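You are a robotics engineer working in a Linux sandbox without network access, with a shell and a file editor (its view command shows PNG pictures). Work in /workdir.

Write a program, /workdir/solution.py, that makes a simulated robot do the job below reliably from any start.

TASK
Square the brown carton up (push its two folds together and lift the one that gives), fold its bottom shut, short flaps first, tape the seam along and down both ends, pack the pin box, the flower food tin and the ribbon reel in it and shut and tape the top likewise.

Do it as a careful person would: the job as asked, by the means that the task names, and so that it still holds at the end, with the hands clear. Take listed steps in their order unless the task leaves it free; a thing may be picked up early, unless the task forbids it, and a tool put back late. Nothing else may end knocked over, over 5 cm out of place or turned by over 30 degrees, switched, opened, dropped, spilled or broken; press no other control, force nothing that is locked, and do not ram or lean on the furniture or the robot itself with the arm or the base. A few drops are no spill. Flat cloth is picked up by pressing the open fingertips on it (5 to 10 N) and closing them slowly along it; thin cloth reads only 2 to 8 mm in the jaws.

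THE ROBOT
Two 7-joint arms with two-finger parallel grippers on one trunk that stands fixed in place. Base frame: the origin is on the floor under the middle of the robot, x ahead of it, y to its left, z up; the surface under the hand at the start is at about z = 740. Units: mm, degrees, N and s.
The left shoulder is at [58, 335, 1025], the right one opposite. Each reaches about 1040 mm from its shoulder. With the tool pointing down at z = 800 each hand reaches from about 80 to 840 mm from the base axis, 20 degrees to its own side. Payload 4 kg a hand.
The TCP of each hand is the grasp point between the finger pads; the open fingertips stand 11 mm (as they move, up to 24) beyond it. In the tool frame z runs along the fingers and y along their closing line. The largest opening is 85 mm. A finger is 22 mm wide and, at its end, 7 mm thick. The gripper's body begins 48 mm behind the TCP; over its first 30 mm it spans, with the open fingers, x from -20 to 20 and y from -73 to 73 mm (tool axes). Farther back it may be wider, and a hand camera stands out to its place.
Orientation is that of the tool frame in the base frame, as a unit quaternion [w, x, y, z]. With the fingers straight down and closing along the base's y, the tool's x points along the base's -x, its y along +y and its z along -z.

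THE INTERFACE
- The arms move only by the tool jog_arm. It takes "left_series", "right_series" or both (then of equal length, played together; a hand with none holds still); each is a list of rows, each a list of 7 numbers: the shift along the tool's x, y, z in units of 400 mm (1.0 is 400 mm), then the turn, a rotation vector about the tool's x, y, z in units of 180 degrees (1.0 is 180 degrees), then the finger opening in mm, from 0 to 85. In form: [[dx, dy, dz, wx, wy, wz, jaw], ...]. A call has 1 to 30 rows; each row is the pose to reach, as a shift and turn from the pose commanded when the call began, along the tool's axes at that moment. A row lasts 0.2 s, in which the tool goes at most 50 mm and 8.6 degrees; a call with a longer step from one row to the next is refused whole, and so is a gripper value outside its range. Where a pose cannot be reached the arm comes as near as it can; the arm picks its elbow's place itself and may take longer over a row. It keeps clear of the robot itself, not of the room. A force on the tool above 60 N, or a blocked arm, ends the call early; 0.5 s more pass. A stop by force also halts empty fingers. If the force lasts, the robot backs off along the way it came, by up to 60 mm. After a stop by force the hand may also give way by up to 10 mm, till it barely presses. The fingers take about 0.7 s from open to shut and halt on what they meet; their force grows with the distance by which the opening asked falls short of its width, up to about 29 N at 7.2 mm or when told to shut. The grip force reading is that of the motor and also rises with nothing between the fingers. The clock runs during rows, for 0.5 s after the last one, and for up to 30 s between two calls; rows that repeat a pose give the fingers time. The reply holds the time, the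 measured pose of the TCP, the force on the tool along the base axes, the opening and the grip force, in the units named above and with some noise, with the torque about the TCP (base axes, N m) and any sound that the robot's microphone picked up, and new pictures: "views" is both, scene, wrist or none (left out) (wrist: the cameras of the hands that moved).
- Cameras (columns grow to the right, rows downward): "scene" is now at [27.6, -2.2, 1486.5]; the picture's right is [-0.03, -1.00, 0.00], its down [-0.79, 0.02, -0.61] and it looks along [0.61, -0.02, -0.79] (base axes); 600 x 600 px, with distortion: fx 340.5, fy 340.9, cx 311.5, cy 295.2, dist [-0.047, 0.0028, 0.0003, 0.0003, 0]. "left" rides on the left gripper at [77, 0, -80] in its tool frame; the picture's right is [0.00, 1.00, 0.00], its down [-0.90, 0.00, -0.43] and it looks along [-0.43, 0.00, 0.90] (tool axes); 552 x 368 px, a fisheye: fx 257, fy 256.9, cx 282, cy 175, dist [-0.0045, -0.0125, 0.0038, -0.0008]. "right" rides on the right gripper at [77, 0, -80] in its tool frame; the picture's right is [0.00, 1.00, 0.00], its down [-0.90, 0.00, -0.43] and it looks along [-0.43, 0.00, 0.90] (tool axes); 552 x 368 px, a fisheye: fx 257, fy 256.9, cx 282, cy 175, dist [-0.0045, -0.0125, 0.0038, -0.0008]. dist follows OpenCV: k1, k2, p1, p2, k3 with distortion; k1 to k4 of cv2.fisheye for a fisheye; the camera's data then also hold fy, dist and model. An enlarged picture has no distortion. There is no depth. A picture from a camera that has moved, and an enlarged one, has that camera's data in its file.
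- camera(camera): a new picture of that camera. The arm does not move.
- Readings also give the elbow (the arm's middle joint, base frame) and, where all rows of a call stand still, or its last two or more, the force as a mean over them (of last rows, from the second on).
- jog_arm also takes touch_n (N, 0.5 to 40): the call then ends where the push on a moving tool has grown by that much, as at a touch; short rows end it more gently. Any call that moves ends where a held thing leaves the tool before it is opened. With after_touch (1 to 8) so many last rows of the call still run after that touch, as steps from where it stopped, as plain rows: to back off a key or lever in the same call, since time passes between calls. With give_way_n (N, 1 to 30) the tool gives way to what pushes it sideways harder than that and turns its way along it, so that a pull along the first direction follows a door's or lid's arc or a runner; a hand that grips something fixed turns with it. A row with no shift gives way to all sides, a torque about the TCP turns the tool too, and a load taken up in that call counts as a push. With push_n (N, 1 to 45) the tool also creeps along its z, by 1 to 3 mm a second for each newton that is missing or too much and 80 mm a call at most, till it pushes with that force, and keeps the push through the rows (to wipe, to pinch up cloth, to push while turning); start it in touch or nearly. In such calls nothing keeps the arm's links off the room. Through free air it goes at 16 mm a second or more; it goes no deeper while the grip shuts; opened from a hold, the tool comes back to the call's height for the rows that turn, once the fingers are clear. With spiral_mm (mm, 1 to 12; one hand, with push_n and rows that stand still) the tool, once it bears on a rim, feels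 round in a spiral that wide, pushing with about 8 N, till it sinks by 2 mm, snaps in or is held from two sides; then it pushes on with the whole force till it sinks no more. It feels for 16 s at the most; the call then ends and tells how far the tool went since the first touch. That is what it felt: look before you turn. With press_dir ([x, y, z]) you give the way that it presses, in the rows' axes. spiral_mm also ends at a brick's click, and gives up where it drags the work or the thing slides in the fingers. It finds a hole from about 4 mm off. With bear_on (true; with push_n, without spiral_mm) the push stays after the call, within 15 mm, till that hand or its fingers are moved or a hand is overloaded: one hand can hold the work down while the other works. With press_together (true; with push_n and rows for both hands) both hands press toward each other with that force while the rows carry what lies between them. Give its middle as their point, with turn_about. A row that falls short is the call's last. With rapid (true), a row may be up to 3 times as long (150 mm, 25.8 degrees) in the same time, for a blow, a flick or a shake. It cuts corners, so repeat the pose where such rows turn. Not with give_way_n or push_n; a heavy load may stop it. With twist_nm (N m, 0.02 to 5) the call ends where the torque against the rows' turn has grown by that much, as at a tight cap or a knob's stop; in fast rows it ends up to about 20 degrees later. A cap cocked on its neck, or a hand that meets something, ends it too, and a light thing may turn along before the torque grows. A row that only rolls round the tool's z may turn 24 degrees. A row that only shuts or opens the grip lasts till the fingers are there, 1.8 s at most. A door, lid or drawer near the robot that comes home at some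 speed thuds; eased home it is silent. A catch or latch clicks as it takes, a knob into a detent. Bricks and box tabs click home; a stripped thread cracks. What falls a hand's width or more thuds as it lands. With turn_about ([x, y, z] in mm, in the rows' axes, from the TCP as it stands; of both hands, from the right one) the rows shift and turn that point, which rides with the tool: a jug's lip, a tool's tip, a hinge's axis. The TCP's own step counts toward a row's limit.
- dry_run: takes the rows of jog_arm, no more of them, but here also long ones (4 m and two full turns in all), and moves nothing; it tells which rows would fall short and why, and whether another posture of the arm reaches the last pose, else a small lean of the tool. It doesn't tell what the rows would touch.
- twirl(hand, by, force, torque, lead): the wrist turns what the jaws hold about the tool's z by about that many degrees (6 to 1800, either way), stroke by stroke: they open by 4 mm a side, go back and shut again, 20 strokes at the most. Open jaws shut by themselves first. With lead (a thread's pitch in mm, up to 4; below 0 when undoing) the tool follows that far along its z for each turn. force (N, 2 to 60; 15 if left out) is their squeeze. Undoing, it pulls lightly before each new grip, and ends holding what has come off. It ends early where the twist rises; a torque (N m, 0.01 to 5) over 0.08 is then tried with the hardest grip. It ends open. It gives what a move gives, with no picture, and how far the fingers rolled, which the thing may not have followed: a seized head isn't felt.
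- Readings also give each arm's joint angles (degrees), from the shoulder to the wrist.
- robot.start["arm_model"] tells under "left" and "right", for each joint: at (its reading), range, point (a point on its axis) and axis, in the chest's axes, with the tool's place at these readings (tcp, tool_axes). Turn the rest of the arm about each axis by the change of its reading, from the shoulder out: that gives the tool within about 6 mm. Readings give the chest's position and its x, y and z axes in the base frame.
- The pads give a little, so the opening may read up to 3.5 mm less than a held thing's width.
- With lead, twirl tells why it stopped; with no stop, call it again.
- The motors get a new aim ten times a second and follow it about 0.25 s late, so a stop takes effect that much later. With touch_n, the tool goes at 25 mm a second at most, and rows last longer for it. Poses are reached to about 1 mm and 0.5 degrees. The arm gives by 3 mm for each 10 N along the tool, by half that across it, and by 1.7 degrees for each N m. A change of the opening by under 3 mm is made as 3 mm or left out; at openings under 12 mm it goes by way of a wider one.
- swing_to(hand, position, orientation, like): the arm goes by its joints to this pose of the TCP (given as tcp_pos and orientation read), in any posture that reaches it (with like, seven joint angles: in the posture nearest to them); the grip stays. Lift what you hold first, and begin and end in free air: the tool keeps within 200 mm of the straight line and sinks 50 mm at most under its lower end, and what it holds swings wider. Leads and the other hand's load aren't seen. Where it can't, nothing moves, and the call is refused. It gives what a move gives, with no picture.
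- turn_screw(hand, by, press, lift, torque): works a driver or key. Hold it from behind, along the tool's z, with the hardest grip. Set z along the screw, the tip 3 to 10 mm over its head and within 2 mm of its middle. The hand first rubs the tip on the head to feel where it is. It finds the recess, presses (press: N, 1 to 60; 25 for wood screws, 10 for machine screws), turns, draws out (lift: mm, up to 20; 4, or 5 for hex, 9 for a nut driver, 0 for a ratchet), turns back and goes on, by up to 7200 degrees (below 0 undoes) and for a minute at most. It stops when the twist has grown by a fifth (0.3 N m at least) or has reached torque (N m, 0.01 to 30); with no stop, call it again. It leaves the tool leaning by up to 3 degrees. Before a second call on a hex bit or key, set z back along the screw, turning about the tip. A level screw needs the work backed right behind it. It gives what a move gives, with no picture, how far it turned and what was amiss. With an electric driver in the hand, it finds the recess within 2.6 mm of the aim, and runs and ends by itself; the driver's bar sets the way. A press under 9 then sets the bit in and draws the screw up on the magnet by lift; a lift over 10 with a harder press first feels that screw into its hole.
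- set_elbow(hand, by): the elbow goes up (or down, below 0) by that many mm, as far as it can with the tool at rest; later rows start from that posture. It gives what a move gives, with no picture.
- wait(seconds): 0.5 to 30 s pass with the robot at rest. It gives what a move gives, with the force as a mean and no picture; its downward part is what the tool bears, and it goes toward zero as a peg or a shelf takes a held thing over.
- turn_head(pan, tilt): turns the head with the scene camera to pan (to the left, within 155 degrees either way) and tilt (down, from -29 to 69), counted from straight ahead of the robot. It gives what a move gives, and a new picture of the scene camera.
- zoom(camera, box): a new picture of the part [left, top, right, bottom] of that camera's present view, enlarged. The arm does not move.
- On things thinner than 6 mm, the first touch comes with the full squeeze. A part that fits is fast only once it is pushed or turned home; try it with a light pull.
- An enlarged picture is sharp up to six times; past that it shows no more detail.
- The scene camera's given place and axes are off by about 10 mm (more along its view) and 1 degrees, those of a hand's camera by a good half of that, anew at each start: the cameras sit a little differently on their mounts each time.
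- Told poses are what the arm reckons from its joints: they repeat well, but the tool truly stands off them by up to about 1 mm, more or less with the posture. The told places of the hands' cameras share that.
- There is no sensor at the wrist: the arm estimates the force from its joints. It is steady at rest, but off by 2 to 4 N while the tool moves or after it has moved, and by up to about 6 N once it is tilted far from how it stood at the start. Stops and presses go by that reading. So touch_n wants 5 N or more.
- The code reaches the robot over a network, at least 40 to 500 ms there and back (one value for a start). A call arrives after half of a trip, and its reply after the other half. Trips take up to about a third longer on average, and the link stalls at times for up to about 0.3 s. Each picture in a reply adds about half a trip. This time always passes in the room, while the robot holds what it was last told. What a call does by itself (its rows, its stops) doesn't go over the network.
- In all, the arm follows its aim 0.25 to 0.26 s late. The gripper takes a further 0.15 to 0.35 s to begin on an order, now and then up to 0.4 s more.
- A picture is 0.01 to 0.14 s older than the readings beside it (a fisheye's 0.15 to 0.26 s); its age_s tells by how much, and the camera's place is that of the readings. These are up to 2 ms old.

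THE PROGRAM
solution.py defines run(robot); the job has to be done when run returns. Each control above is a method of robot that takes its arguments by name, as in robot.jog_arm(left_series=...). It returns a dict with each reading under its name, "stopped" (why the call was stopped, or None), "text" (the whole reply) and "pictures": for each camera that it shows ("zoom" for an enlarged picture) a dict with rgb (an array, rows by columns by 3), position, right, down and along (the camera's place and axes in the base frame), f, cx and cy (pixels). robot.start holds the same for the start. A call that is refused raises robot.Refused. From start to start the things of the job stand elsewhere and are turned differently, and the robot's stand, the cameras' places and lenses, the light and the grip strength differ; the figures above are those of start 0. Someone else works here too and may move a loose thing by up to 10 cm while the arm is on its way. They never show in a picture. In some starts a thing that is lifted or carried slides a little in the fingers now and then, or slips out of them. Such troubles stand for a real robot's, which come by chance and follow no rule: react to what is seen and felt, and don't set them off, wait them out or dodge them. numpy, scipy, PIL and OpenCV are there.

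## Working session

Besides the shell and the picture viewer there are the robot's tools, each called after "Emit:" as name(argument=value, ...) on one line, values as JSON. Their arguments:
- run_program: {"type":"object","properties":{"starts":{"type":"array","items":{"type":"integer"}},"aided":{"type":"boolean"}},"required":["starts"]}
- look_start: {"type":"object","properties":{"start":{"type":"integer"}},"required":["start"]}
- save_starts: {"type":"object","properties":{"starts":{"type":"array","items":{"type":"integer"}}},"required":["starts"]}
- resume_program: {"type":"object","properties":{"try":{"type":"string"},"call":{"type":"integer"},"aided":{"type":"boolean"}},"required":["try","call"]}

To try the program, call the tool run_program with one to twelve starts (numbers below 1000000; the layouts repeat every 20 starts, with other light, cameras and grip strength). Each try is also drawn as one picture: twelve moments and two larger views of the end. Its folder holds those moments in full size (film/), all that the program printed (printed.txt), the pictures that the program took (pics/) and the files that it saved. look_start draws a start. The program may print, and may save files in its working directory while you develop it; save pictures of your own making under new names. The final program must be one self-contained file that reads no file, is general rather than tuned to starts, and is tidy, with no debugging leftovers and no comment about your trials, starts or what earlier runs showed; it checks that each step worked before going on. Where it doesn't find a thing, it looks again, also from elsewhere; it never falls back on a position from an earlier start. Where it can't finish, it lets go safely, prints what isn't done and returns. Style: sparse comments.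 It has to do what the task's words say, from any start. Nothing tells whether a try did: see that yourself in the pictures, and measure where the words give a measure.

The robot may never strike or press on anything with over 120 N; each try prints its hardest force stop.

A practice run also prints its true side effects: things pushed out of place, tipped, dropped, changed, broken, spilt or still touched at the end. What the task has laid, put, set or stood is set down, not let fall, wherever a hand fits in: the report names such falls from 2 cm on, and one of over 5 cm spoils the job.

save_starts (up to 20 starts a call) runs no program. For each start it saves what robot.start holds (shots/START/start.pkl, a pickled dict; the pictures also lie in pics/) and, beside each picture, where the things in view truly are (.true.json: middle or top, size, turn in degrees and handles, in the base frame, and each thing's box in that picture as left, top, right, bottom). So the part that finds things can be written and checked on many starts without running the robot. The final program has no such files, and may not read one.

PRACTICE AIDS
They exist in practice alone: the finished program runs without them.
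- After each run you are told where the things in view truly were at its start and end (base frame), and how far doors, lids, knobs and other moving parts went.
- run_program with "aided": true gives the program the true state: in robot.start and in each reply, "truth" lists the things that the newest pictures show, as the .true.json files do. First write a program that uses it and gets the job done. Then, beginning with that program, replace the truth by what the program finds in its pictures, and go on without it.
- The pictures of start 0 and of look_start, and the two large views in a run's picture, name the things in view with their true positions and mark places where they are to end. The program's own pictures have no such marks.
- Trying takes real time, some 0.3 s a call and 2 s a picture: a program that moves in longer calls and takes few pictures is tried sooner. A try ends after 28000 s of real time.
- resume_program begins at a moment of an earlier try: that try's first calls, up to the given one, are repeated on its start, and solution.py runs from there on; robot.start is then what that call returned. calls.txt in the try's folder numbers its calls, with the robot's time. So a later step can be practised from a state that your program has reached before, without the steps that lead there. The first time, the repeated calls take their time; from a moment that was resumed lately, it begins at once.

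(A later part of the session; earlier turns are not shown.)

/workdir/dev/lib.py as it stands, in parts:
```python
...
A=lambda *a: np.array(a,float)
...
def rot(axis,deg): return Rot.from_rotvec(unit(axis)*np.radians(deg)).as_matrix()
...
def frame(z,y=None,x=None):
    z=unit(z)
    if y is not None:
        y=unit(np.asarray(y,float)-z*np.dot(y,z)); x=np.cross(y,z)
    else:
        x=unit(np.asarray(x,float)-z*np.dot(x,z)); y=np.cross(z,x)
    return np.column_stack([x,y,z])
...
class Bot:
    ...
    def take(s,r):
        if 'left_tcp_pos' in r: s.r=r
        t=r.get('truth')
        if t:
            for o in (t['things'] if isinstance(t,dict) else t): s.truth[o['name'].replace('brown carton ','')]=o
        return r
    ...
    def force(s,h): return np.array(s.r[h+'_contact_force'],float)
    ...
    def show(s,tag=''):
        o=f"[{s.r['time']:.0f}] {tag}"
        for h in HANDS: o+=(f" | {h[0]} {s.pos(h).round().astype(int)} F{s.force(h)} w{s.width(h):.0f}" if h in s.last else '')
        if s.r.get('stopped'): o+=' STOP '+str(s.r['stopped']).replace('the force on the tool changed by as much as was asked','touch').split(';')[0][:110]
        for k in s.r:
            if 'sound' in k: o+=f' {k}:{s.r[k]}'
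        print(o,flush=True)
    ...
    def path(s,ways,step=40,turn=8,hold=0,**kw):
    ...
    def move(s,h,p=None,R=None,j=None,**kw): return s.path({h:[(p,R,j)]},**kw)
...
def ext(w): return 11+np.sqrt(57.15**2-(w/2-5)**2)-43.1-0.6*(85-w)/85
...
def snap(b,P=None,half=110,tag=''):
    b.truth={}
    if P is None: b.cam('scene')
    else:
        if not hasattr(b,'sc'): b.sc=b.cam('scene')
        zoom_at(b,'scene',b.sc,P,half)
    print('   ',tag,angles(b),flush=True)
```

```bash
cd /workdir; cat > solution.py <<'E'
import sys,time; sys.path.insert(0,'/workdir/dev')
from lib import *
def run(robot):
    b=Bot(robot); t0=time.time()
    u=rot(Z,-99)@X; C=A(565,-100,740); h=np.cross(Z,u)
    W=70; e=ext(W)
    def lean(s,a): return frame(-Z*np.cos(np.radians(a))+s*u*np.sin(np.radians(a)),x=-s*u)
    def tcp(c,R): return c-R@A(-11,0,e)
    RL=lean(1,8); RR=lean(-1,15); L=C-u*100+Z*3.3; Rr=C+u*240+Z*8
    b.p={'left':tcp(L+u*22,RL),'right':tcp(Rr-u*22+Z*20,RR)}; b.R={'left':RL,'right':RR}; b.jaw={'left':W,'right':W}
    def pose(a):
        d=np.interp(a,[10,20,30,45,90],[22,13,9,6,4])
        t=np.radians(a); la=np.interp(a,[25,75],[8,33]); RL=lean(1,la)
        zl=22*np.sin(np.radians(la))+.7
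        return (tcp(C-u*(100-d+np.interp(a,[10,60,90,110],[0,2,4,9]))+Z*zl,RL),RL),(tcp(C+u*(100+140*np.cos(t)+4*np.sin(t)-d)+Z*(3.5+140*np.sin(t)-np.interp(a,[30,75],[0,12])),RR),RR)
    def go(l):
        w=[pose(a) for a in l]
        b.path({'left':[x[0] for x in w],'right':[x[1] for x in w]},hold=2,step=8,turn=3); b.show(str(l[-1]))
    P=C+u*30+Z*70
    go([15,20,25,30]); snap(b,P)
    go([40,50,60]); snap(b,P)
    go([70,80,90]); snap(b,P)
    b.path({'right':[(pose(a)[1][0]+u*12,) for a in (80,70,60,50)]},step=15,hold=2); snap(b,P,tag='rel')
    a0=b.truth['left wall']['now']; c=b.truth['brown carton']; C=A(*c['centre'][:2],740)
    R=lean(-1,0)
    def top(a,dz): t=np.radians(a); return C+u*(100+140*np.cos(t)-25)+Z*(7.7+140*np.sin(t)+e+dz)
    b.path({'right':[(b.p['right']+u*20,),(top(a0,25)+u*70,R),(top(a0,10),)]})
    b.move('right',top(a0,-1.5),step=4,hold=2); b.show('press')
    b.path({'right':[(top(a,-1.5),) for a in np.arange(a0,88,3)]},hold=2); b.show('88'); snap(b,P)
    b.move('left',b.p['left']-u*110+Z*100,lean(1,20))
    for am in (110,120):
        b.path({'right':[(top(a,-1.5),) for a in np.arange(88,am+1,2)]},hold=2); b.show(str(am)); snap(b,P)
        b.path({'right':[(top(a,-1.5),) for a in np.arange(am,87,-2)]},hold=2); b.show('back')
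        b.move('right',top(88,15),hold=2); snap(b,P,tag='rel')
        a0=b.truth['left wall']['now']
        if am==110:
            b.path({'right':[(top(a0,10),),(top(a0,-1.5),)]+[(top(a,-1.5),) for a in np.arange(a0,88,3)]},step=8)
E
tail -2 runs/011_start2/calls.txt
```

```text
10 22.8 s camera
11 23.2 s zoom
```

Emit:
resume_program(try="011_start2", call=9, aided=true)

```text
start 2: the program ran to its end; ended at 74 s after 26 calls; force stops 0; side effects: none; picture: runs/013_start2/film.png
truly, at the start (base frame, mm): brown carton middle [565.0, -100.0, 742.0], turned -99.0 degrees; pin box middle [639.0, 122.0, 754.0], turned 135.0 degrees; brown carton inside top [521.0, -94.0, 813.0], turned -99.0 degrees; flower food tin middle [490.0, 107.0, 760.0], turned -126.0 degrees; ribbon reel middle [401.0, 127.0, 755.0], turned 130.0 degrees; brown carton left bottom flap middle [488.0, -58.0, 748.0], turned to 0.0 degrees (shut 90.0, open 0.0); brown carton back bottom flap middle [459.0, -226.0, 751.0], turned to 0.0 degrees (shut 90.0, open 0.0); brown carton back wall middle [544.0, -239.0, 751.0], turned to 178.0 degrees (shut 90.0, open 0.0); brown carton left wall middle [570.0, -70.0, 748.0], turned to 2.0 degrees (shut 90.0, open 0.0); brown carton front bottom flap middle [480.0, -87.0, 742.0], turned to 0.0 degrees (shut 90.0, open 0.0); brown carton back top flap middle [630.0, -251.0, 751.0], turned to 0.0 degrees (shut 90.0, open 0.0); brown carton left top flap middle [651.0, -83.0, 748.0], turned to 0.0 degrees (shut 90.0, open 0.0); red tape gun middle [536.0, -480.0, 769.0], turned 8.0 degrees; brown carton front top flap middle [650.0, -113.0, 742.0], turned to 0.0 degrees (shut 90.0, open 0.0); carton leaflet middle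 [836.0, -218.0, 873.0], turned -86.0 degrees
truly, at the end (base frame, mm): brown carton middle [565.0, -101.0, 742.0], turned -99.0 degrees; pin box middle [639.0, 122.0, 754.0], turned 135.0 degrees; brown carton inside top [521.0, -94.0, 813.0], turned -99.0 degrees; flower food tin middle [490.0, 107.0, 760.0], turned -126.0 degrees; ribbon reel middle [401.0, 127.0, 755.0], turned 130.0 degrees; brown carton back wall middle [548.0, -211.0, 831.0], turned to 142.4 degrees (shut 90.0, open 0.0); brown carton back top flap middle [634.0, -224.0, 831.0], turned to 0.0 degrees (shut 90.0, open 0.0); brown carton back bottom flap middle [463.0, -197.0, 831.0], turned to 0.0 degrees (shut 90.0, open 0.0); brown carton right top flap middle [623.0, -268.0, 785.0], turned to -0.0 degrees (shut 90.0, open 0.0); brown carton right bottom flap middle [460.0, -243.0, 785.0], turned to -0.0 degrees (shut 90.0, open 0.0); brown carton left wall middle [572.0, -56.0, 788.0], turned to 37.6 degrees (shut 90.0, open 0.0); brown carton left top flap middle [654.0, -69.0, 788.0], turned to 0.0 degrees (shut 90.0, open 0.0); brown carton left bottom flap middle [491.0, -43.0, 788.0], turned to 0.0 degrees (shut 90.0, open 0.0); brown carton front top flap middle [651.0, -114.0, 742.0], turned to 0.1 degrees (shut 90.0, open 0.0); brown carton front bottom flap middle [480.0, -88.0, 742.0], turned to 0.1 degrees (shut 90.0, open 0.0); carton leaflet middle [836.0, -218.0, 873.0], turned -86.0 degrees
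truly, parts that move: brown carton left bottom flap turns from 90 (shut) to 0 (open) degrees: 0 at the start, 0 to 0 on the way, 0 at the end; brown carton back bottom flap turns from 90 (shut) to 0 (open) degrees: 0 at the start, 0 to 0 on the way, 0 at the end; brown carton back wall turns from 90 (shut) to 0 (open) degrees: 178 at the start, 87 to 178 on the way, 142.4 at the end; brown carton left wall turns from 90 (shut) to 0 (open) degrees: 2 at the start, 2 to 93 on the way, 37.6 at the end; brown carton front bottom flap turns from 90 (shut) to 0 (open) degrees: 0 at the start, 0 to 0.1 on the way, 0.1 at the end; brown carton back top flap turns from 90 (shut) to 0 (open) degrees: 0 at the start, 0 to 0 on the way, 0 at the end; brown carton left top flap turns from 90 (shut) to 0 (open) degrees: 0 at the start, 0 to 0 on the way, 0 at the end; brown carton front top flap turns from 90 (shut) to 0 (open) degrees: 0 at the start, 0 to 0.1 on the way, 0.1 at the end
[25] 30 | l [584  12 758] F[ 3.5  9.6 -0.3] w71 | r [ 530 -332  828] F[ -2.6 -10.3   2.9] w71
      rw=31 bw=148 lw=31 lbf=0 rbf=0 fbf=0 bbf=0 ltf=0 rtf=0 ftf=0 btf=0 bro:[567.0, -101.0, 742.0] y-98.0 t0 ins:[523.0, -95.0, 814.0] y-98.0 tNone
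[29] 60 | l [585  17 760] F[ 2.1  3.8 -2.3] w71 | r [ 537 -285  874] F[-3.8 -7.3  8.9] w72
      rw=60 bw=120 lw=60 lbf=0 rbf=0 fbf=0 bbf=0 ltf=0 rtf=0 ftf=0 btf=0 bro:[567.0, -100.0, 745.0] y-98.0 t2 ins:[522.0, -96.0, 817.0] y-98.0 tNone
[32] 90 | l [584  19 760] F[ 3.1  1.9 -3.1] w71 | r [ 548 -213  896] F[-3.7 -4.6 19.2] w72
      rw=93 bw=87 lw=93 lbf=0 rbf=0 fbf=0 bbf=0 ltf=0 rtf=0 ftf=0 btf=0 bro:[567.0, -100.0, 747.0] y-98.0 t3 ins:[522.0, -97.0, 819.0] y-98.0 tNone
    rel  rw=56 bw=123 lw=56 lbf=0 rbf=0 fbf=0 bbf=0 ltf=0 rtf=0 ftf=0 btf=0 bro:[566.0, -100.0, 747.0] y-99.0 t3 ins:[521.0, -97.0, 819.0] y-99.0 tNone
[39] press | r [ 542 -250  880] F[-0.3 -1.   2.3] w70
[43] 88 | r [ 553 -183  902] F[-0.1 -2.1  0.3] w70
      rw=38 bw=141 lw=38 lbf=0 rbf=0 fbf=0 bbf=0 ltf=0 rtf=0 ftf=0 btf=0 bro:[565.0, -101.0, 742.0] y-99.0 t0 ins:[521.0, -94.0, 813.0] y-99.0 tNone
[48] 110 | r [ 561 -127  894] F[-0.5 -0.9  0.9] w70
      rw=38 bw=141 lw=38 lbf=0 rbf=0 fbf=0 bbf=0 ltf=0 rtf=0 ftf=0 btf=0 bro:[565.0, -101.0, 742.0] y-99.0 t0 ins:[521.0, -94.0, 813.0] y-99.0 tNone
[52] back | r [ 553 -179  902] F[-0.2  0.1  1.4] w70
    rel  rw=38 bw=141 lw=38 lbf=0 rbf=0 fbf=0 bbf=0 ltf=0 rtf=0 ftf=0 btf=0 bro:[565.0, -101.0, 742.0] y-99.0 t0 ins:[521.0, -94.0, 813.0] y-99.0 tNone
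[67] 120 | r [ 565 -105  883] F[ 1.2 -1.6  0.5] w70
      rw=37 bw=142 lw=37 lbf=0 rbf=0 fbf=0 bbf=0 ltf=0 rtf=0 ftf=0 btf=0 bro:[565.0, -101.0, 742.0] y-99.0 t0 ins:[521.0, -94.0, 813.0] y-99.0 tNone
[72] back | r [ 553 -179  903] F[ 0.3 -0.6  0.3] w70
    rel  rw=37 bw=142 lw=37 lbf=0 rbf=0 fbf=0 bbf=0 ltf=0 rtf=0 ftf=0 btf=0 bro:[565.0, -101.0, 742.0] y-99.0 t0 ins:[521.0, -94.0, 813.0] y-99.0 tNone
```

```bash
cd /workdir; grep -n . runs/013_start2/calls.txt | sed -n 17,24p; cat > solution.py <<'E'
import sys,time; sys.path.insert(0,'/workdir/dev')
from lib import *
def run(robot):
    b=Bot(robot); t0=time.time()
    u=rot(Z,-99)@X; C=A(565,-101,740); h=np.cross(Z,u)
    def lean(s,a): return frame(-Z*np.cos(np.radians(a))+s*u*np.sin(np.radians(a)),x=-s*u)
    def vee(a,back=0,dz=0):
        t=np.radians(a); r=35
        F=C+u*(100+140*np.cos(t))+Z*(3.8+140*np.sin(t)+dz)
        z=-(u*np.cos(t/2)+Z*np.sin(t/2))
        w=2*(r*np.sin(t/2)+3.9*np.cos(t/2))
        tip=F+z*(r*np.cos(t/2)-3.9*np.sin(t/2)-back)
        return tip-z*ext(w),frame(z,x=h),w
    P=C+u*0+Z*70
    b.path({'right':[(C+u*300+Z*230,),(C+u*300+Z*230,frame(-Z,x=h)),vee(38,50)]}); b.show(); snap(b,P)
    b.path({'right':[vee(38,0)]},step=8); b.show()
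    def arc(a0,a1,back=-1.5):
        b.path({'right':[vee(a,back) for a in np.linspace(a0,a1,int(abs(a1-a0)/4)+2)]},hold=2); b.show(str(a1))
    arc(38,90); snap(b,P); b.take(robot.wait(seconds=20)); b.show()
    arc(90,30,0); b.path({'right':[vee(30,30)]}); snap(b,P,tag='rel')
    a0=b.truth['left wall']['now']
    b.path({'right':[vee(a0,30),vee(a0,0)]},step=10)
    arc(a0,90)
    b.move('left',b.p['left']-u*130+Z*180,lean(1,20))
    arc(90,125,-2); snap(b,P); arc(125,55,-1); b.path({'right':[vee(55,30)]}); snap(b,P,tag='rel')
E
```

```text
17:17 35.3 s jog_arm
18:18 35.6 s zoom
19:19 37.5 s jog_arm
20:20 39.3 s jog_arm
21:21 42.6 s jog_arm
22:22 42.9 s zoom
23:23 44.6 s jog_arm
24:24 48.2 s jog_arm
```

Emit:
resume_program(try="013_start2", call=19, aided=true)

```text
start 2: the program ran to its end; ended at 98 s after 18 calls; force stops 0; side effects: none; picture: runs/014_start2/film.png
truly, at the start (base frame, mm): brown carton middle [565.0, -100.0, 742.0], turned -99.0 degrees; pin box middle [639.0, 122.0, 754.0], turned 135.0 degrees; brown carton inside top [521.0, -94.0, 813.0], turned -99.0 degrees; flower food tin middle [490.0, 107.0, 760.0], turned -126.0 degrees; ribbon reel middle [401.0, 127.0, 755.0], turned 130.0 degrees; brown carton left bottom flap middle [488.0, -58.0, 748.0], turned to 0.0 degrees (shut 90.0, open 0.0); brown carton back bottom flap middle [459.0, -226.0, 751.0], turned to 0.0 degrees (shut 90.0, open 0.0); brown carton back wall middle [544.0, -239.0, 751.0], turned to 178.0 degrees (shut 90.0, open 0.0); brown carton left wall middle [570.0, -70.0, 748.0], turned to 2.0 degrees (shut 90.0, open 0.0); brown carton front bottom flap middle [480.0, -87.0, 742.0], turned to 0.0 degrees (shut 90.0, open 0.0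); brown carton back top flap middle [630.0, -251.0, 751.0], turned to 0.0 degrees (shut 90.0, open 0.0); brown carton left top flap middle [651.0, -83.0, 748.0], turned to 0.0 degrees (shut 90.0, open 0.0); red tape gun middle [536.0, -480.0, 769.0], turned 8.0 degrees; brown carton front top flap middle [650.0, -113.0, 742.0], turned to 0.0 degrees (shut 90.0, open 0.0); carton leaflet middle [836.0, -218.0, 873.0], turned -86.0 degrees
truly, at the end (base frame, mm): brown carton middle [585.0, 23.0, 742.0], turned -99.0 degrees; pin box middle [639.0, 153.0, 754.0], turned 155.0 degrees; brown carton inside top [541.0, 30.0, 813.0], turned -99.0 degrees; flower food tin middle [498.0, 164.0, 760.0], turned -126.0 degrees; ribbon reel middle [401.0, 127.0, 755.0], turned 130.0 degrees; brown carton left wall middle [593.0, 72.0, 793.0], turned to 43.0 degrees (shut 90.0, open 0.0); brown carton left bottom flap middle [512.0, 85.0, 793.0], turned to 0.4 degrees (shut 90.0, open 0.0); brown carton left top flap middle [674.0, 59.0, 793.0], turned to 0.0 degrees (shut 90.0, open 0.0); brown carton right wall middle [562.0, -128.0, 790.0], turned to 43.0 degrees (shut 90.0, open 0.0); red tape gun middle [536.0, -480.0, 769.0], turned 8.0 degrees; brown carton right bottom flap middle [480.0, -115.0, 790.0], turned to -0.0 degrees (shut 90.0, open 0.0); brown carton right top flap middle [643.0, -141.0, 790.0], turned to -0.0 degrees (shut 90.0, open 0.0); brown carton back wall middle [569.0, -78.0, 841.0], turned to 137.0 degrees (shut 90.0, open 0.0); brown carton back bottom flap middle [484.0, -65.0, 841.0], turned to 0.0 degrees (shut 90.0, open 0.0); brown carton back top flap middle [655.0, -92.0, 841.0], turned to 0.0 degrees (shut 90.0, open 0.0); brown carton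 front bottom flap middle [500.0, 36.0, 742.0], turned to 0.2 degrees (shut 90.0, open 0.0)
truly, parts that move: brown carton left bottom flap turns from 90 (shut) to 0 (open) degrees: 0 at the start, 0 to 0.4 on the way, 0.4 at the end; brown carton back bottom flap turns from 90 (shut) to 0 (open) degrees: 0 at the start, 0 to 0 on the way, 0 at the end; brown carton back wall turns from 90 (shut) to 0 (open) degrees: 178 at the start, 87 to 178 on the way, 137 at the end; brown carton left wall turns from 90 (shut) to 0 (open) degrees: 2 at the start, 2 to 93 on the way, 43 at the end; brown carton front bottom flap turns from 90 (shut) to 0 (open) degrees: 0 at the start, 0 to 0.2 on the way, 0.2 at the end; brown carton back top flap turns from 90 (shut) to 0 (open) degrees: 0 at the start, 0 to 0 on the way, 0 at the end; brown carton left top flap turns from 90 (shut) to 0 (open) degrees: 0 at the start, 0 to 0 on the way, 0 at the end; brown carton front top flap turns from 90 (shut) to 0 (open) degrees: 0 at the start, 0 to 0.1 on the way, 0.1 at the end
state /workdir/runs/013_start2/state_37.5.pkl
[44]  | r [ 527 -348  845] F[-0.6 -0.4  1.9] w30
      rw=38 bw=141 lw=38 lbf=0 rbf=0 fbf=0 bbf=0 ltf=0 rtf=0 ftf=0 bro:[565.0, -101.0, 742.0] y-99.0 t0 ins:[521.0, -94.0, 813.0] y-99.0 tNone
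[46]  | r [ 533 -301  828] F[-2.6 -1.1  1.6] w30
[51] 90 | r [ 550 -198  884] F[-2.4 -4.   6.8] w49
      rw=89 bw=90 lw=89 lbf=0 rbf=0 fbf=0 bbf=0 ltf=0 rtf=0 ftf=0 btf=0 bro:[566.0, -102.0, 742.0] y-99.0 t0 ins:[522.0, -95.0, 813.0] y-99.0 tNone
[72]  | r [ 550 -198  882] F[-1.9 -3.   2.4] w56
[77] 30 | r [ 532 -312  812] F[-1.9 -0.5  2.3] w26
    rel  rw=30 bw=149 lw=30 lbf=0 rbf=0 fbf=0 bbf=0 ltf=0 rtf=0 ftf=0 bro:[566.0, -98.0, 742.0] y-99.0 t0 ins:[522.0, -91.0, 813.0] y-99.0 tNone
[85] 90 | r [ 549 -198  882] F[-1.1 -0.8  1.5] w56
[91] 125 | r [ 562 -122  862] F[-0.1 -3.4  2.4] w67
      rw=55 bw=124 lw=55 lbf=0 rbf=0 fbf=0 bbf=0 ltf=0 rtf=0 ftf=0 btf=0 bro:[586.0, 23.0, 742.0] y-99.0 t0 ins:[541.0, 30.0, 813.0] y-99.0 tNone
[97] 55 | r [ 538 -273  855] F[-1.5  0.2  1.8] w38
    rel  rw=43 bw=137 lw=43 lbf=0 rbf=0 fbf=0 bbf=0 ltf=0 rtf=0 btf=0 bro:[585.0, 23.0, 742.0] y-99.0 t0 ins:[541.0, 30.0, 813.0] y-99.0 tNone
```

```bash
cd /workdir; cat runs/014_start2/calls.txt | sed -n 20,28p; cat > solution.py <<'E'
import sys,time; sys.path.insert(0,'/workdir/dev')
from lib import *
def run(robot):
    b=Bot(robot); t0=time.time()
    u=rot(Z,-99)@X; C=A(566,-102,740); h=np.cross(Z,u)
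    def lean(s,a): return frame(-Z*np.cos(np.radians(a))+s*u*np.sin(np.radians(a)),x=-s*u)
    def vee(a,back=0,dz=0):
        t=np.radians(a); r=35
        F=C+u*(100+140*np.cos(t))+Z*(3.8+140*np.sin(t)+dz)
        z=-(u*np.cos(t/2)+Z*np.sin(t/2))
        w=2*(r*np.sin(t/2)+3.9*np.cos(t/2))
        tip=F+z*(r*np.cos(t/2)-3.9*np.sin(t/2)-back)
        return tip-z*ext(w),frame(z,x=h),w
    P=C+u*0+Z*70
    def arc(a0,a1,dz):
        b.path({'right':[vee(a,0,dz) for a in np.linspace(a0,a1,int(abs(a1-a0)/3)+2)]},hold=3); b.show(str(a1))
    for dz in (-4,-6,-8):
        b.path({'right':[vee(90,0,dz)]},hold=3); b.show(dz)
        if b.force('right')[2]>10: break
    b.move('left',b.p['left']-u*130+Z*180,lean(1,20))
    arc(90,105,dz); snap(b,P); arc(105,125,dz+2); snap(b,P)
    for a in (110,100,90,80):
        arc(a+10,a,3); snap(b,P)
    b.path({'right':[vee(80,30)]},step=3); snap(b,P,tag='rel')
E
```

```text
20 43.5 s jog_arm
21 43.8 s camera
22 44.2 s zoom
23 46.5 s jog_arm
24 51.2 s jog_arm
25 51.5 s zoom
26 72.4 s wait
27 77.0 s jog_arm
28 78.0 s jog_arm
```

Emit:
resume_program(try="014_start2", call=24, aided=true)

```text
start 2: the program ran to its end; ended at 82 s after 19 calls; force stops 0; side effects: none; picture: runs/015_start2/film.png
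truly, at the start (base frame, mm): brown carton middle [565.0, -100.0, 742.0], turned -99.0 degrees; pin box middle [639.0, 122.0, 754.0], turned 135.0 degrees; brown carton inside top [521.0, -94.0, 813.0], turned -99.0 degrees; flower food tin middle [490.0, 107.0, 760.0], turned -126.0 degrees; ribbon reel middle [401.0, 127.0, 755.0], turned 130.0 degrees; brown carton left bottom flap middle [488.0, -58.0, 748.0], turned to 0.0 degrees (shut 90.0, open 0.0); brown carton back bottom flap middle [459.0, -226.0, 751.0], turned to 0.0 degrees (shut 90.0, open 0.0); brown carton back wall middle [544.0, -239.0, 751.0], turned to 178.0 degrees (shut 90.0, open 0.0); brown carton left wall middle [570.0, -70.0, 748.0], turned to 2.0 degrees (shut 90.0, open 0.0); brown carton front bottom flap middle [480.0, -87.0, 742.0], turned to 0.0 degrees (shut 90.0, open 0.0); brown carton back top flap middle [630.0, -251.0, 751.0], turned to 0.0 degrees (shut 90.0, open 0.0); brown carton left top flap middle [651.0, -83.0, 748.0], turned to 0.0 degrees (shut 90.0, open 0.0); red tape gun middle [536.0, -480.0, 769.0], turned 8.0 degrees; brown carton front top flap middle [650.0, -113.0, 742.0], turned to 0.0 degrees (shut 90.0, open 0.0); carton leaflet middle [836.0, -218.0, 873.0], turned -86.0 degrees
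truly, at the end (base frame, mm): brown carton middle [569.0, -83.0, 742.0], turned -99.0 degrees; pin box middle [639.0, 122.0, 754.0], turned 135.0 degrees; brown carton inside top [525.0, -76.0, 813.0], turned -99.0 degrees; flower food tin middle [490.0, 107.0, 760.0], turned -126.0 degrees; ribbon reel middle [401.0, 127.0, 755.0], turned 130.0 degrees; brown carton right wall middle [550.0, -203.0, 810.0], turned to 73.3 degrees (shut 90.0, open 0.0); brown carton back wall middle [563.0, -123.0, 880.0], turned to 106.7 degrees (shut 90.0, open 0.0); brown carton right top flap middle [632.0, -216.0, 810.0], turned to -0.0 degrees (shut 90.0, open 0.0); brown carton right bottom flap middle [469.0, -190.0, 810.0], turned to -0.0 degrees (shut 90.0, open 0.0); brown carton back top flap middle [648.0, -136.0, 880.0], turned to 0.0 degrees (shut 90.0, open 0.0); brown carton back bottom flap middle [478.0, -109.0, 880.0], turned to 0.0 degrees (shut 90.0, open 0.0); brown carton left wall middle [582.0, -2.0, 811.0], turned to 73.3 degrees (shut 90.0, open 0.0); brown carton left bottom flap middle [500.0, 11.0, 811.0], turned to 0.0 degrees (shut 90.0, open 0.0); brown carton left top flap middle [663.0, -15.0, 811.0], turned to 0.0 degrees (shut 90.0, open 0.0); brown carton front top flap middle [654.0, -96.0, 742.0], turned to 0.1 degrees (shut 90.0, open 0.0); brown carton front bottom flap middle [484.0, -70.0, 742.0], turned to 0.1 degrees (shut 90.0, open 0.0)
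truly, parts that move: brown carton left bottom flap turns from 90 (shut) to 0 (open) degrees: 0 at the start, 0 to 0 on the way, 0 at the end; brown carton back bottom flap turns from 90 (shut) to 0 (open) degrees: 0 at the start, 0 to 0 on the way, 0 at the end; brown carton back wall turns from 90 (shut) to 0 (open) degrees: 178 at the start, 52.8 to 178 on the way, 106.7 at the end; brown carton left wall turns from 90 (shut) to 0 (open) degrees: 2 at the start, 2 to 127.2 on the way, 73.3 at the end; brown carton front bottom flap turns from 90 (shut) to 0 (open) degrees: 0 at the start, 0 to 0.1 on the way, 0.1 at the end; brown carton back top flap turns from 90 (shut) to 0 (open) degrees: 0 at the start, 0 to 0 on the way, 0 at the end; brown carton left top flap turns from 90 (shut) to 0 (open) degrees: 0 at the start, 0 to 0 on the way, 0 at the end; brown carton front top flap turns from 90 (shut) to 0 (open) degrees: 0 at the start, 0 to 0.1 on the way, 0.1 at the end
state /workdir/runs/014_start2/state_51.2.pkl
[53] -4 | r [ 550 -200  881] F[-2.6 -1.9  5.7] w56
[55] -6 | r [ 550 -201  880] F[-1.9 -1.7  2.7] w57 STOP stopped in row 3 (right hand): the held thing left the tool
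[56] -8 | r [ 551 -199  880] F[-3.9 -3.2 13.1] w58
[62] 105 | r [ 557 -162  879] F[-1.1  1.7 13.4] w56
      rw=107 bw=72 lw=107 lbf=0 rbf=0 fbf=0 bbf=0 ltf=0 rtf=0 ftf=0 btf=0 bro:[567.0, -101.0, 742.0] y-99.0 t0
[66] 125 | r [ 563 -122  858] F[0.1 0.4 3.8] w66
      rw=127 bw=52 lw=127 lbf=0 rbf=0 fbf=0 bbf=0 ltf=0 rtf=0 ftf=0 btf=0 bro:[567.0, -101.0, 742.0] y-99.0 t0
[69] 110 | r [ 558 -154  880] F[-0.5  0.7  2.4] w62
      rw=103 bw=77 lw=103 lbf=0 rbf=0 fbf=0 bbf=0 ltf=0 rtf=0 ftf=0 btf=0 bro:[568.0, -91.0, 742.0] y-99.0 t0 ins:[524.0, -84.0, 813.0] y-99.0 tNone
[72] 100 | r [ 555 -176  884] F[-0.9  1.   0.6] w59
      rw=90 bw=89 lw=90 lbf=0 rbf=0 fbf=0 bbf=0 ltf=0 rtf=0 ftf=0 btf=0 bro:[569.0, -85.0, 742.0] y-99.0 t0 ins:[525.0, -79.0, 813.0] y-99.0 tNone
[75] 90 | r [ 551 -198  885] F[-0.9  0.3 -0.2] w56
      rw=79 bw=100 lw=79 lbf=0 rbf=0 fbf=0 bbf=0 ltf=0 rtf=0 ftf=0 btf=0 bro:[569.0, -83.0, 742.0] y-99.0 t0 ins:[525.0, -76.0, 813.0] y-99.0 tNone
[78] 80 | r [ 547 -221  882] F[-0.8  0.5  0.4] w53
      rw=73 bw=106 lw=73 lbf=0 rbf=0 fbf=0 bbf=0 ltf=0 rtf=0 ftf=0 btf=0 bro:[569.0, -83.0, 742.0] y-99.0 t0 ins:[525.0, -76.0, 813.0] y-99.0 tNone
    rel  rw=73 bw=106 lw=73 lbf=0 rbf=0 fbf=0 bbf=0 ltf=0 rtf=0 ftf=0 btf=0 bro:[569.0, -83.0, 742.0] y-99.0 t0 ins:[525.0, -76.0, 813.0] y-99.0 tNone
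```

```bash
cd /workdir; ls runs; sed -n 24,36p runs/015_start2/calls.txt; cat > solution.py <<'E'
import sys,time; sys.path.insert(0,'/workdir/dev')
from lib import *
def run(robot):
    b=Bot(robot); t0=time.time()
    u=rot(Z,-99)@X; C=A(567,-101,740); h=np.cross(Z,u)
    def vee(a,back=0,dz=0):
        t=np.radians(a); r=35
        F=C+u*(100+140*np.cos(t))+Z*(3.8+140*np.sin(t)+dz)
        z=-(u*np.cos(t/2)+Z*np.sin(t/2))
        w=2*(r*np.sin(t/2)+3.9*np.cos(t/2))
        tip=F+z*(r*np.cos(t/2)-3.9*np.sin(t/2)-back)
        return tip-z*ext(w),frame(z,x=h),w
    P=C+u*0+Z*70
    def arc(a0,a1,dz):
        b.path({'right':[vee(a,0,dz) for a in np.linspace(a0,a1,int(abs(a1-a0)/3)+2)]},hold=3); b.show(str(a1))
    arc(125,140,-6); snap(b,P); print(b.truth['left wall']['now'])
    arc(140,110,-6); arc(110,90,-6); snap(b,P)
    b.path({'right':[vee(90,25)]},step=4); snap(b,P,tag='rel'); print(b.truth['left wall']['now'])
    b.path({'right':[vee(90,150)]})
    b.take(robot.wait(seconds=10)); snap(b,P,tag='rel'); print(b.truth['left wall']['now'])
    for k,v in b.truth.items():
        if 'pivot' in v: d=np.array(v['pivot'])-A(*b.truth['brown carton']['centre'][:2],740); c=np.array(v['centre'])-A(*b.truth['brown carton']['centre'][:2],740); print(k,A(d@u,d@h,d[2]),A(c@u,c@h,c[2]))
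E
```

```text
002_start0
003_start0
004_start0
005_start0
006_start2
007_start2
008_start2
009_start2
010_start2
011_start2
012_start2
013_start2
014_start2
015_start2
24 51.2 s jog_arm
25 53.4 s jog_arm
26 54.9 s jog_arm
27 56.5 s jog_arm
28 59.2 s jog_arm
29 62.5 s jog_arm
30 62.8 s camera
31 63.2 s zoom
32 66.3 s jog_arm
33 66.6 s zoom
34 69.1 s jog_arm
35 69.3 s zoom
36 72.4 s jog_arm
```

Emit:
resume_program(try="015_start2", call=32, aided=true)

```text
start 2: the program ran to its end; ended at 91 s after 11 calls; force stops 0; side effects: none; picture: runs/016_start2/film.png
truly, at the start (base frame, mm): brown carton middle [565.0, -100.0, 742.0], turned -99.0 degrees; pin box middle [639.0, 122.0, 754.0], turned 135.0 degrees; brown carton inside top [521.0, -94.0, 813.0], turned -99.0 degrees; flower food tin middle [490.0, 107.0, 760.0], turned -126.0 degrees; ribbon reel middle [401.0, 127.0, 755.0], turned 130.0 degrees; brown carton left bottom flap middle [488.0, -58.0, 748.0], turned to 0.0 degrees (shut 90.0, open 0.0); brown carton back bottom flap middle [459.0, -226.0, 751.0], turned to 0.0 degrees (shut 90.0, open 0.0); brown carton back wall middle [544.0, -239.0, 751.0], turned to 178.0 degrees (shut 90.0, open 0.0); brown carton left wall middle [570.0, -70.0, 748.0], turned to 2.0 degrees (shut 90.0, open 0.0); brown carton front bottom flap middle [480.0, -87.0, 742.0], turned to 0.0 degrees (shut 90.0, open 0.0); brown carton back top flap middle [630.0, -251.0, 751.0], turned to 0.0 degrees (shut 90.0, open 0.0); brown carton left top flap middle [651.0, -83.0, 748.0], turned to 0.0 degrees (shut 90.0, open 0.0); red tape gun middle [536.0, -480.0, 769.0], turned 8.0 degrees; brown carton front top flap middle [650.0, -113.0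, 742.0], turned to 0.0 degrees (shut 90.0, open 0.0); carton leaflet middle [836.0, -218.0, 873.0], turned -86.0 degrees
truly, at the end (base frame, mm): brown carton middle [567.0, -107.0, 742.0], turned -98.0 degrees; pin box middle [639.0, 122.0, 754.0], turned 135.0 degrees; brown carton inside top [523.0, -101.0, 813.0], turned -98.0 degrees; flower food tin middle [490.0, 107.0, 760.0], turned -126.0 degrees; ribbon reel middle [401.0, 127.0, 755.0], turned 130.0 degrees; brown carton right wall middle [552.0, -209.0, 814.0], turned to 89.1 degrees (shut 90.0, open 0.0); brown carton left wall middle [581.0, -8.0, 814.0], turned to 89.1 degrees (shut 90.0, open 0.0); brown carton right bottom flap middle [470.0, -197.0, 813.0], turned to -0.0 degrees (shut 90.0, open 0.0); brown carton left bottom flap middle [500.0, 4.0, 814.0], turned to 0.0 degrees (shut 90.0, open 0.0); brown carton left top flap middle [663.0, -20.0, 814.0], turned to 0.0 degrees (shut 90.0, open 0.0); brown carton right top flap middle [633.0, -221.0, 813.0], turned to -0.0 degrees (shut 90.0, open 0.0); brown carton back wall middle [567.0, -109.0, 885.0], turned to 90.9 degrees (shut 90.0, open 0.0); brown carton back bottom flap middle [481.0, -97.0, 885.0], turned to 0.0 degrees (shut 90.0, open 0.0); brown carton back top flap middle [652.0, -122.0, 885.0], turned to 0.0 degrees (shut 90.0, open 0.0); red tape gun middle [536.0, -480.0, 769.0], turned 8.0 degrees; brown carton front bottom flap middle [481.0, -95.0, 742.0], turned to 0.1 degrees (shut 90.0, open 0.0)
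truly, parts that move: brown carton left bottom flap turns from 90 (shut) to 0 (open) degrees: 0 at the start, 0 to 0 on the way, 0 at the end; brown carton back bottom flap turns from 90 (shut) to 0 (open) degrees: 0 at the start, 0 to 0 on the way, 0 at the end; brown carton back wall turns from 90 (shut) to 0 (open) degrees: 178 at the start, 45 to 178 on the way, 90.9 at the end; brown carton left wall turns from 90 (shut) to 0 (open) degrees: 2 at the start, 2 to 135 on the way, 89.1 at the end; brown carton front bottom flap turns from 90 (shut) to 0 (open) degrees: 0 at the start, 0 to 0.1 on the way, 0.1 at the end; brown carton back top flap turns from 90 (shut) to 0 (open) degrees: 0 at the start, 0 to 0 on the way, 0 at the end; brown carton left top flap turns from 90 (shut) to 0 (open) degrees: 0 at the start, 0 to 0 on the way, 0 at the end; brown carton front top flap turns from 90 (shut) to 0 (open) degrees: 0 at the start, 0 to 0.1 on the way, 0.1 at the end
state /workdir/runs/015_start2/state_66.3.pkl
[70] 140 | r [570 -99 847] F[-4.7 -5.5 21.3] w72
      rw=135 bw=45 lw=135 lbf=0 rbf=0 fbf=0 bbf=0 ltf=0 rtf=0 ftf=0 btf=0 bro:[570.0, -99.0, 742.0] y-99.0 t0 ins:[526.0, -92.0, 813.0] y-99.0 tNone
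135.0
[72] 110 | r [ 565 -113  850] F[-0.1 -0.9  0.9] w66 STOP stopped in row 5 (right hand): the held thing left the tool
[75] 90 | r [ 552 -198  880] F[0.3 0.2 5.4] w56
      rw=93 bw=86 lw=93 lbf=0 rbf=0 fbf=0 bbf=0 ltf=0 rtf=0 ftf=0 btf=0 bro:[567.0, -107.0, 742.0] y-98.0 t0 ins:[523.0, -101.0, 813.0] y-98.0 tNone
    rel  rw=89 bw=90 lw=89 lbf=0 rbf=0 fbf=0 bbf=0 ltf=0 rtf=0 ftf=0 btf=0 bro:[567.0, -107.0, 742.0] y-98.0 t0 ins:[523.0, -101.0, 813.0] y-98.0 tNone
89.1
    rel  rw=89 bw=90 lw=89 lbf=0 rbf=0 fbf=0 bbf=0 ltf=0 rtf=0 btf=0 bro:[567.0, -107.0, 742.0] y-98.0 t0 ins:[523.0, -101.0, 813.0] y-98.0 tNone
89.1
right wall [100.1   0.7   3. ] [103.1   1.1  74. ]
left wall [-97.   -1.2 144. ] [-100.    -1.7   74. ]
right bottom flap [103.4 -45.4  73. ] [104.1 -81.7  73. ]
left bottom flap [-99.7 -48.2  74. ] [-99.2 -83.5  74. ]
left top flap [-101.4   45.7   74. ] [-100.9   81.2   74. ]
right top flap [102.8  47.7  73. ] [102.3  83.   73. ]
back wall [102.1   1.  143. ] [  2.    0.3 145. ]
back bottom flap [  3.  -51.2 145. ] [  3.6 -86.5 145. ]
back top flap [  2.1  50.9 145. ] [  1.5  86.3 145. ]
front bottom flap [  0.9 -50.5   2. ] [  1.6 -86.8   2. ]
```

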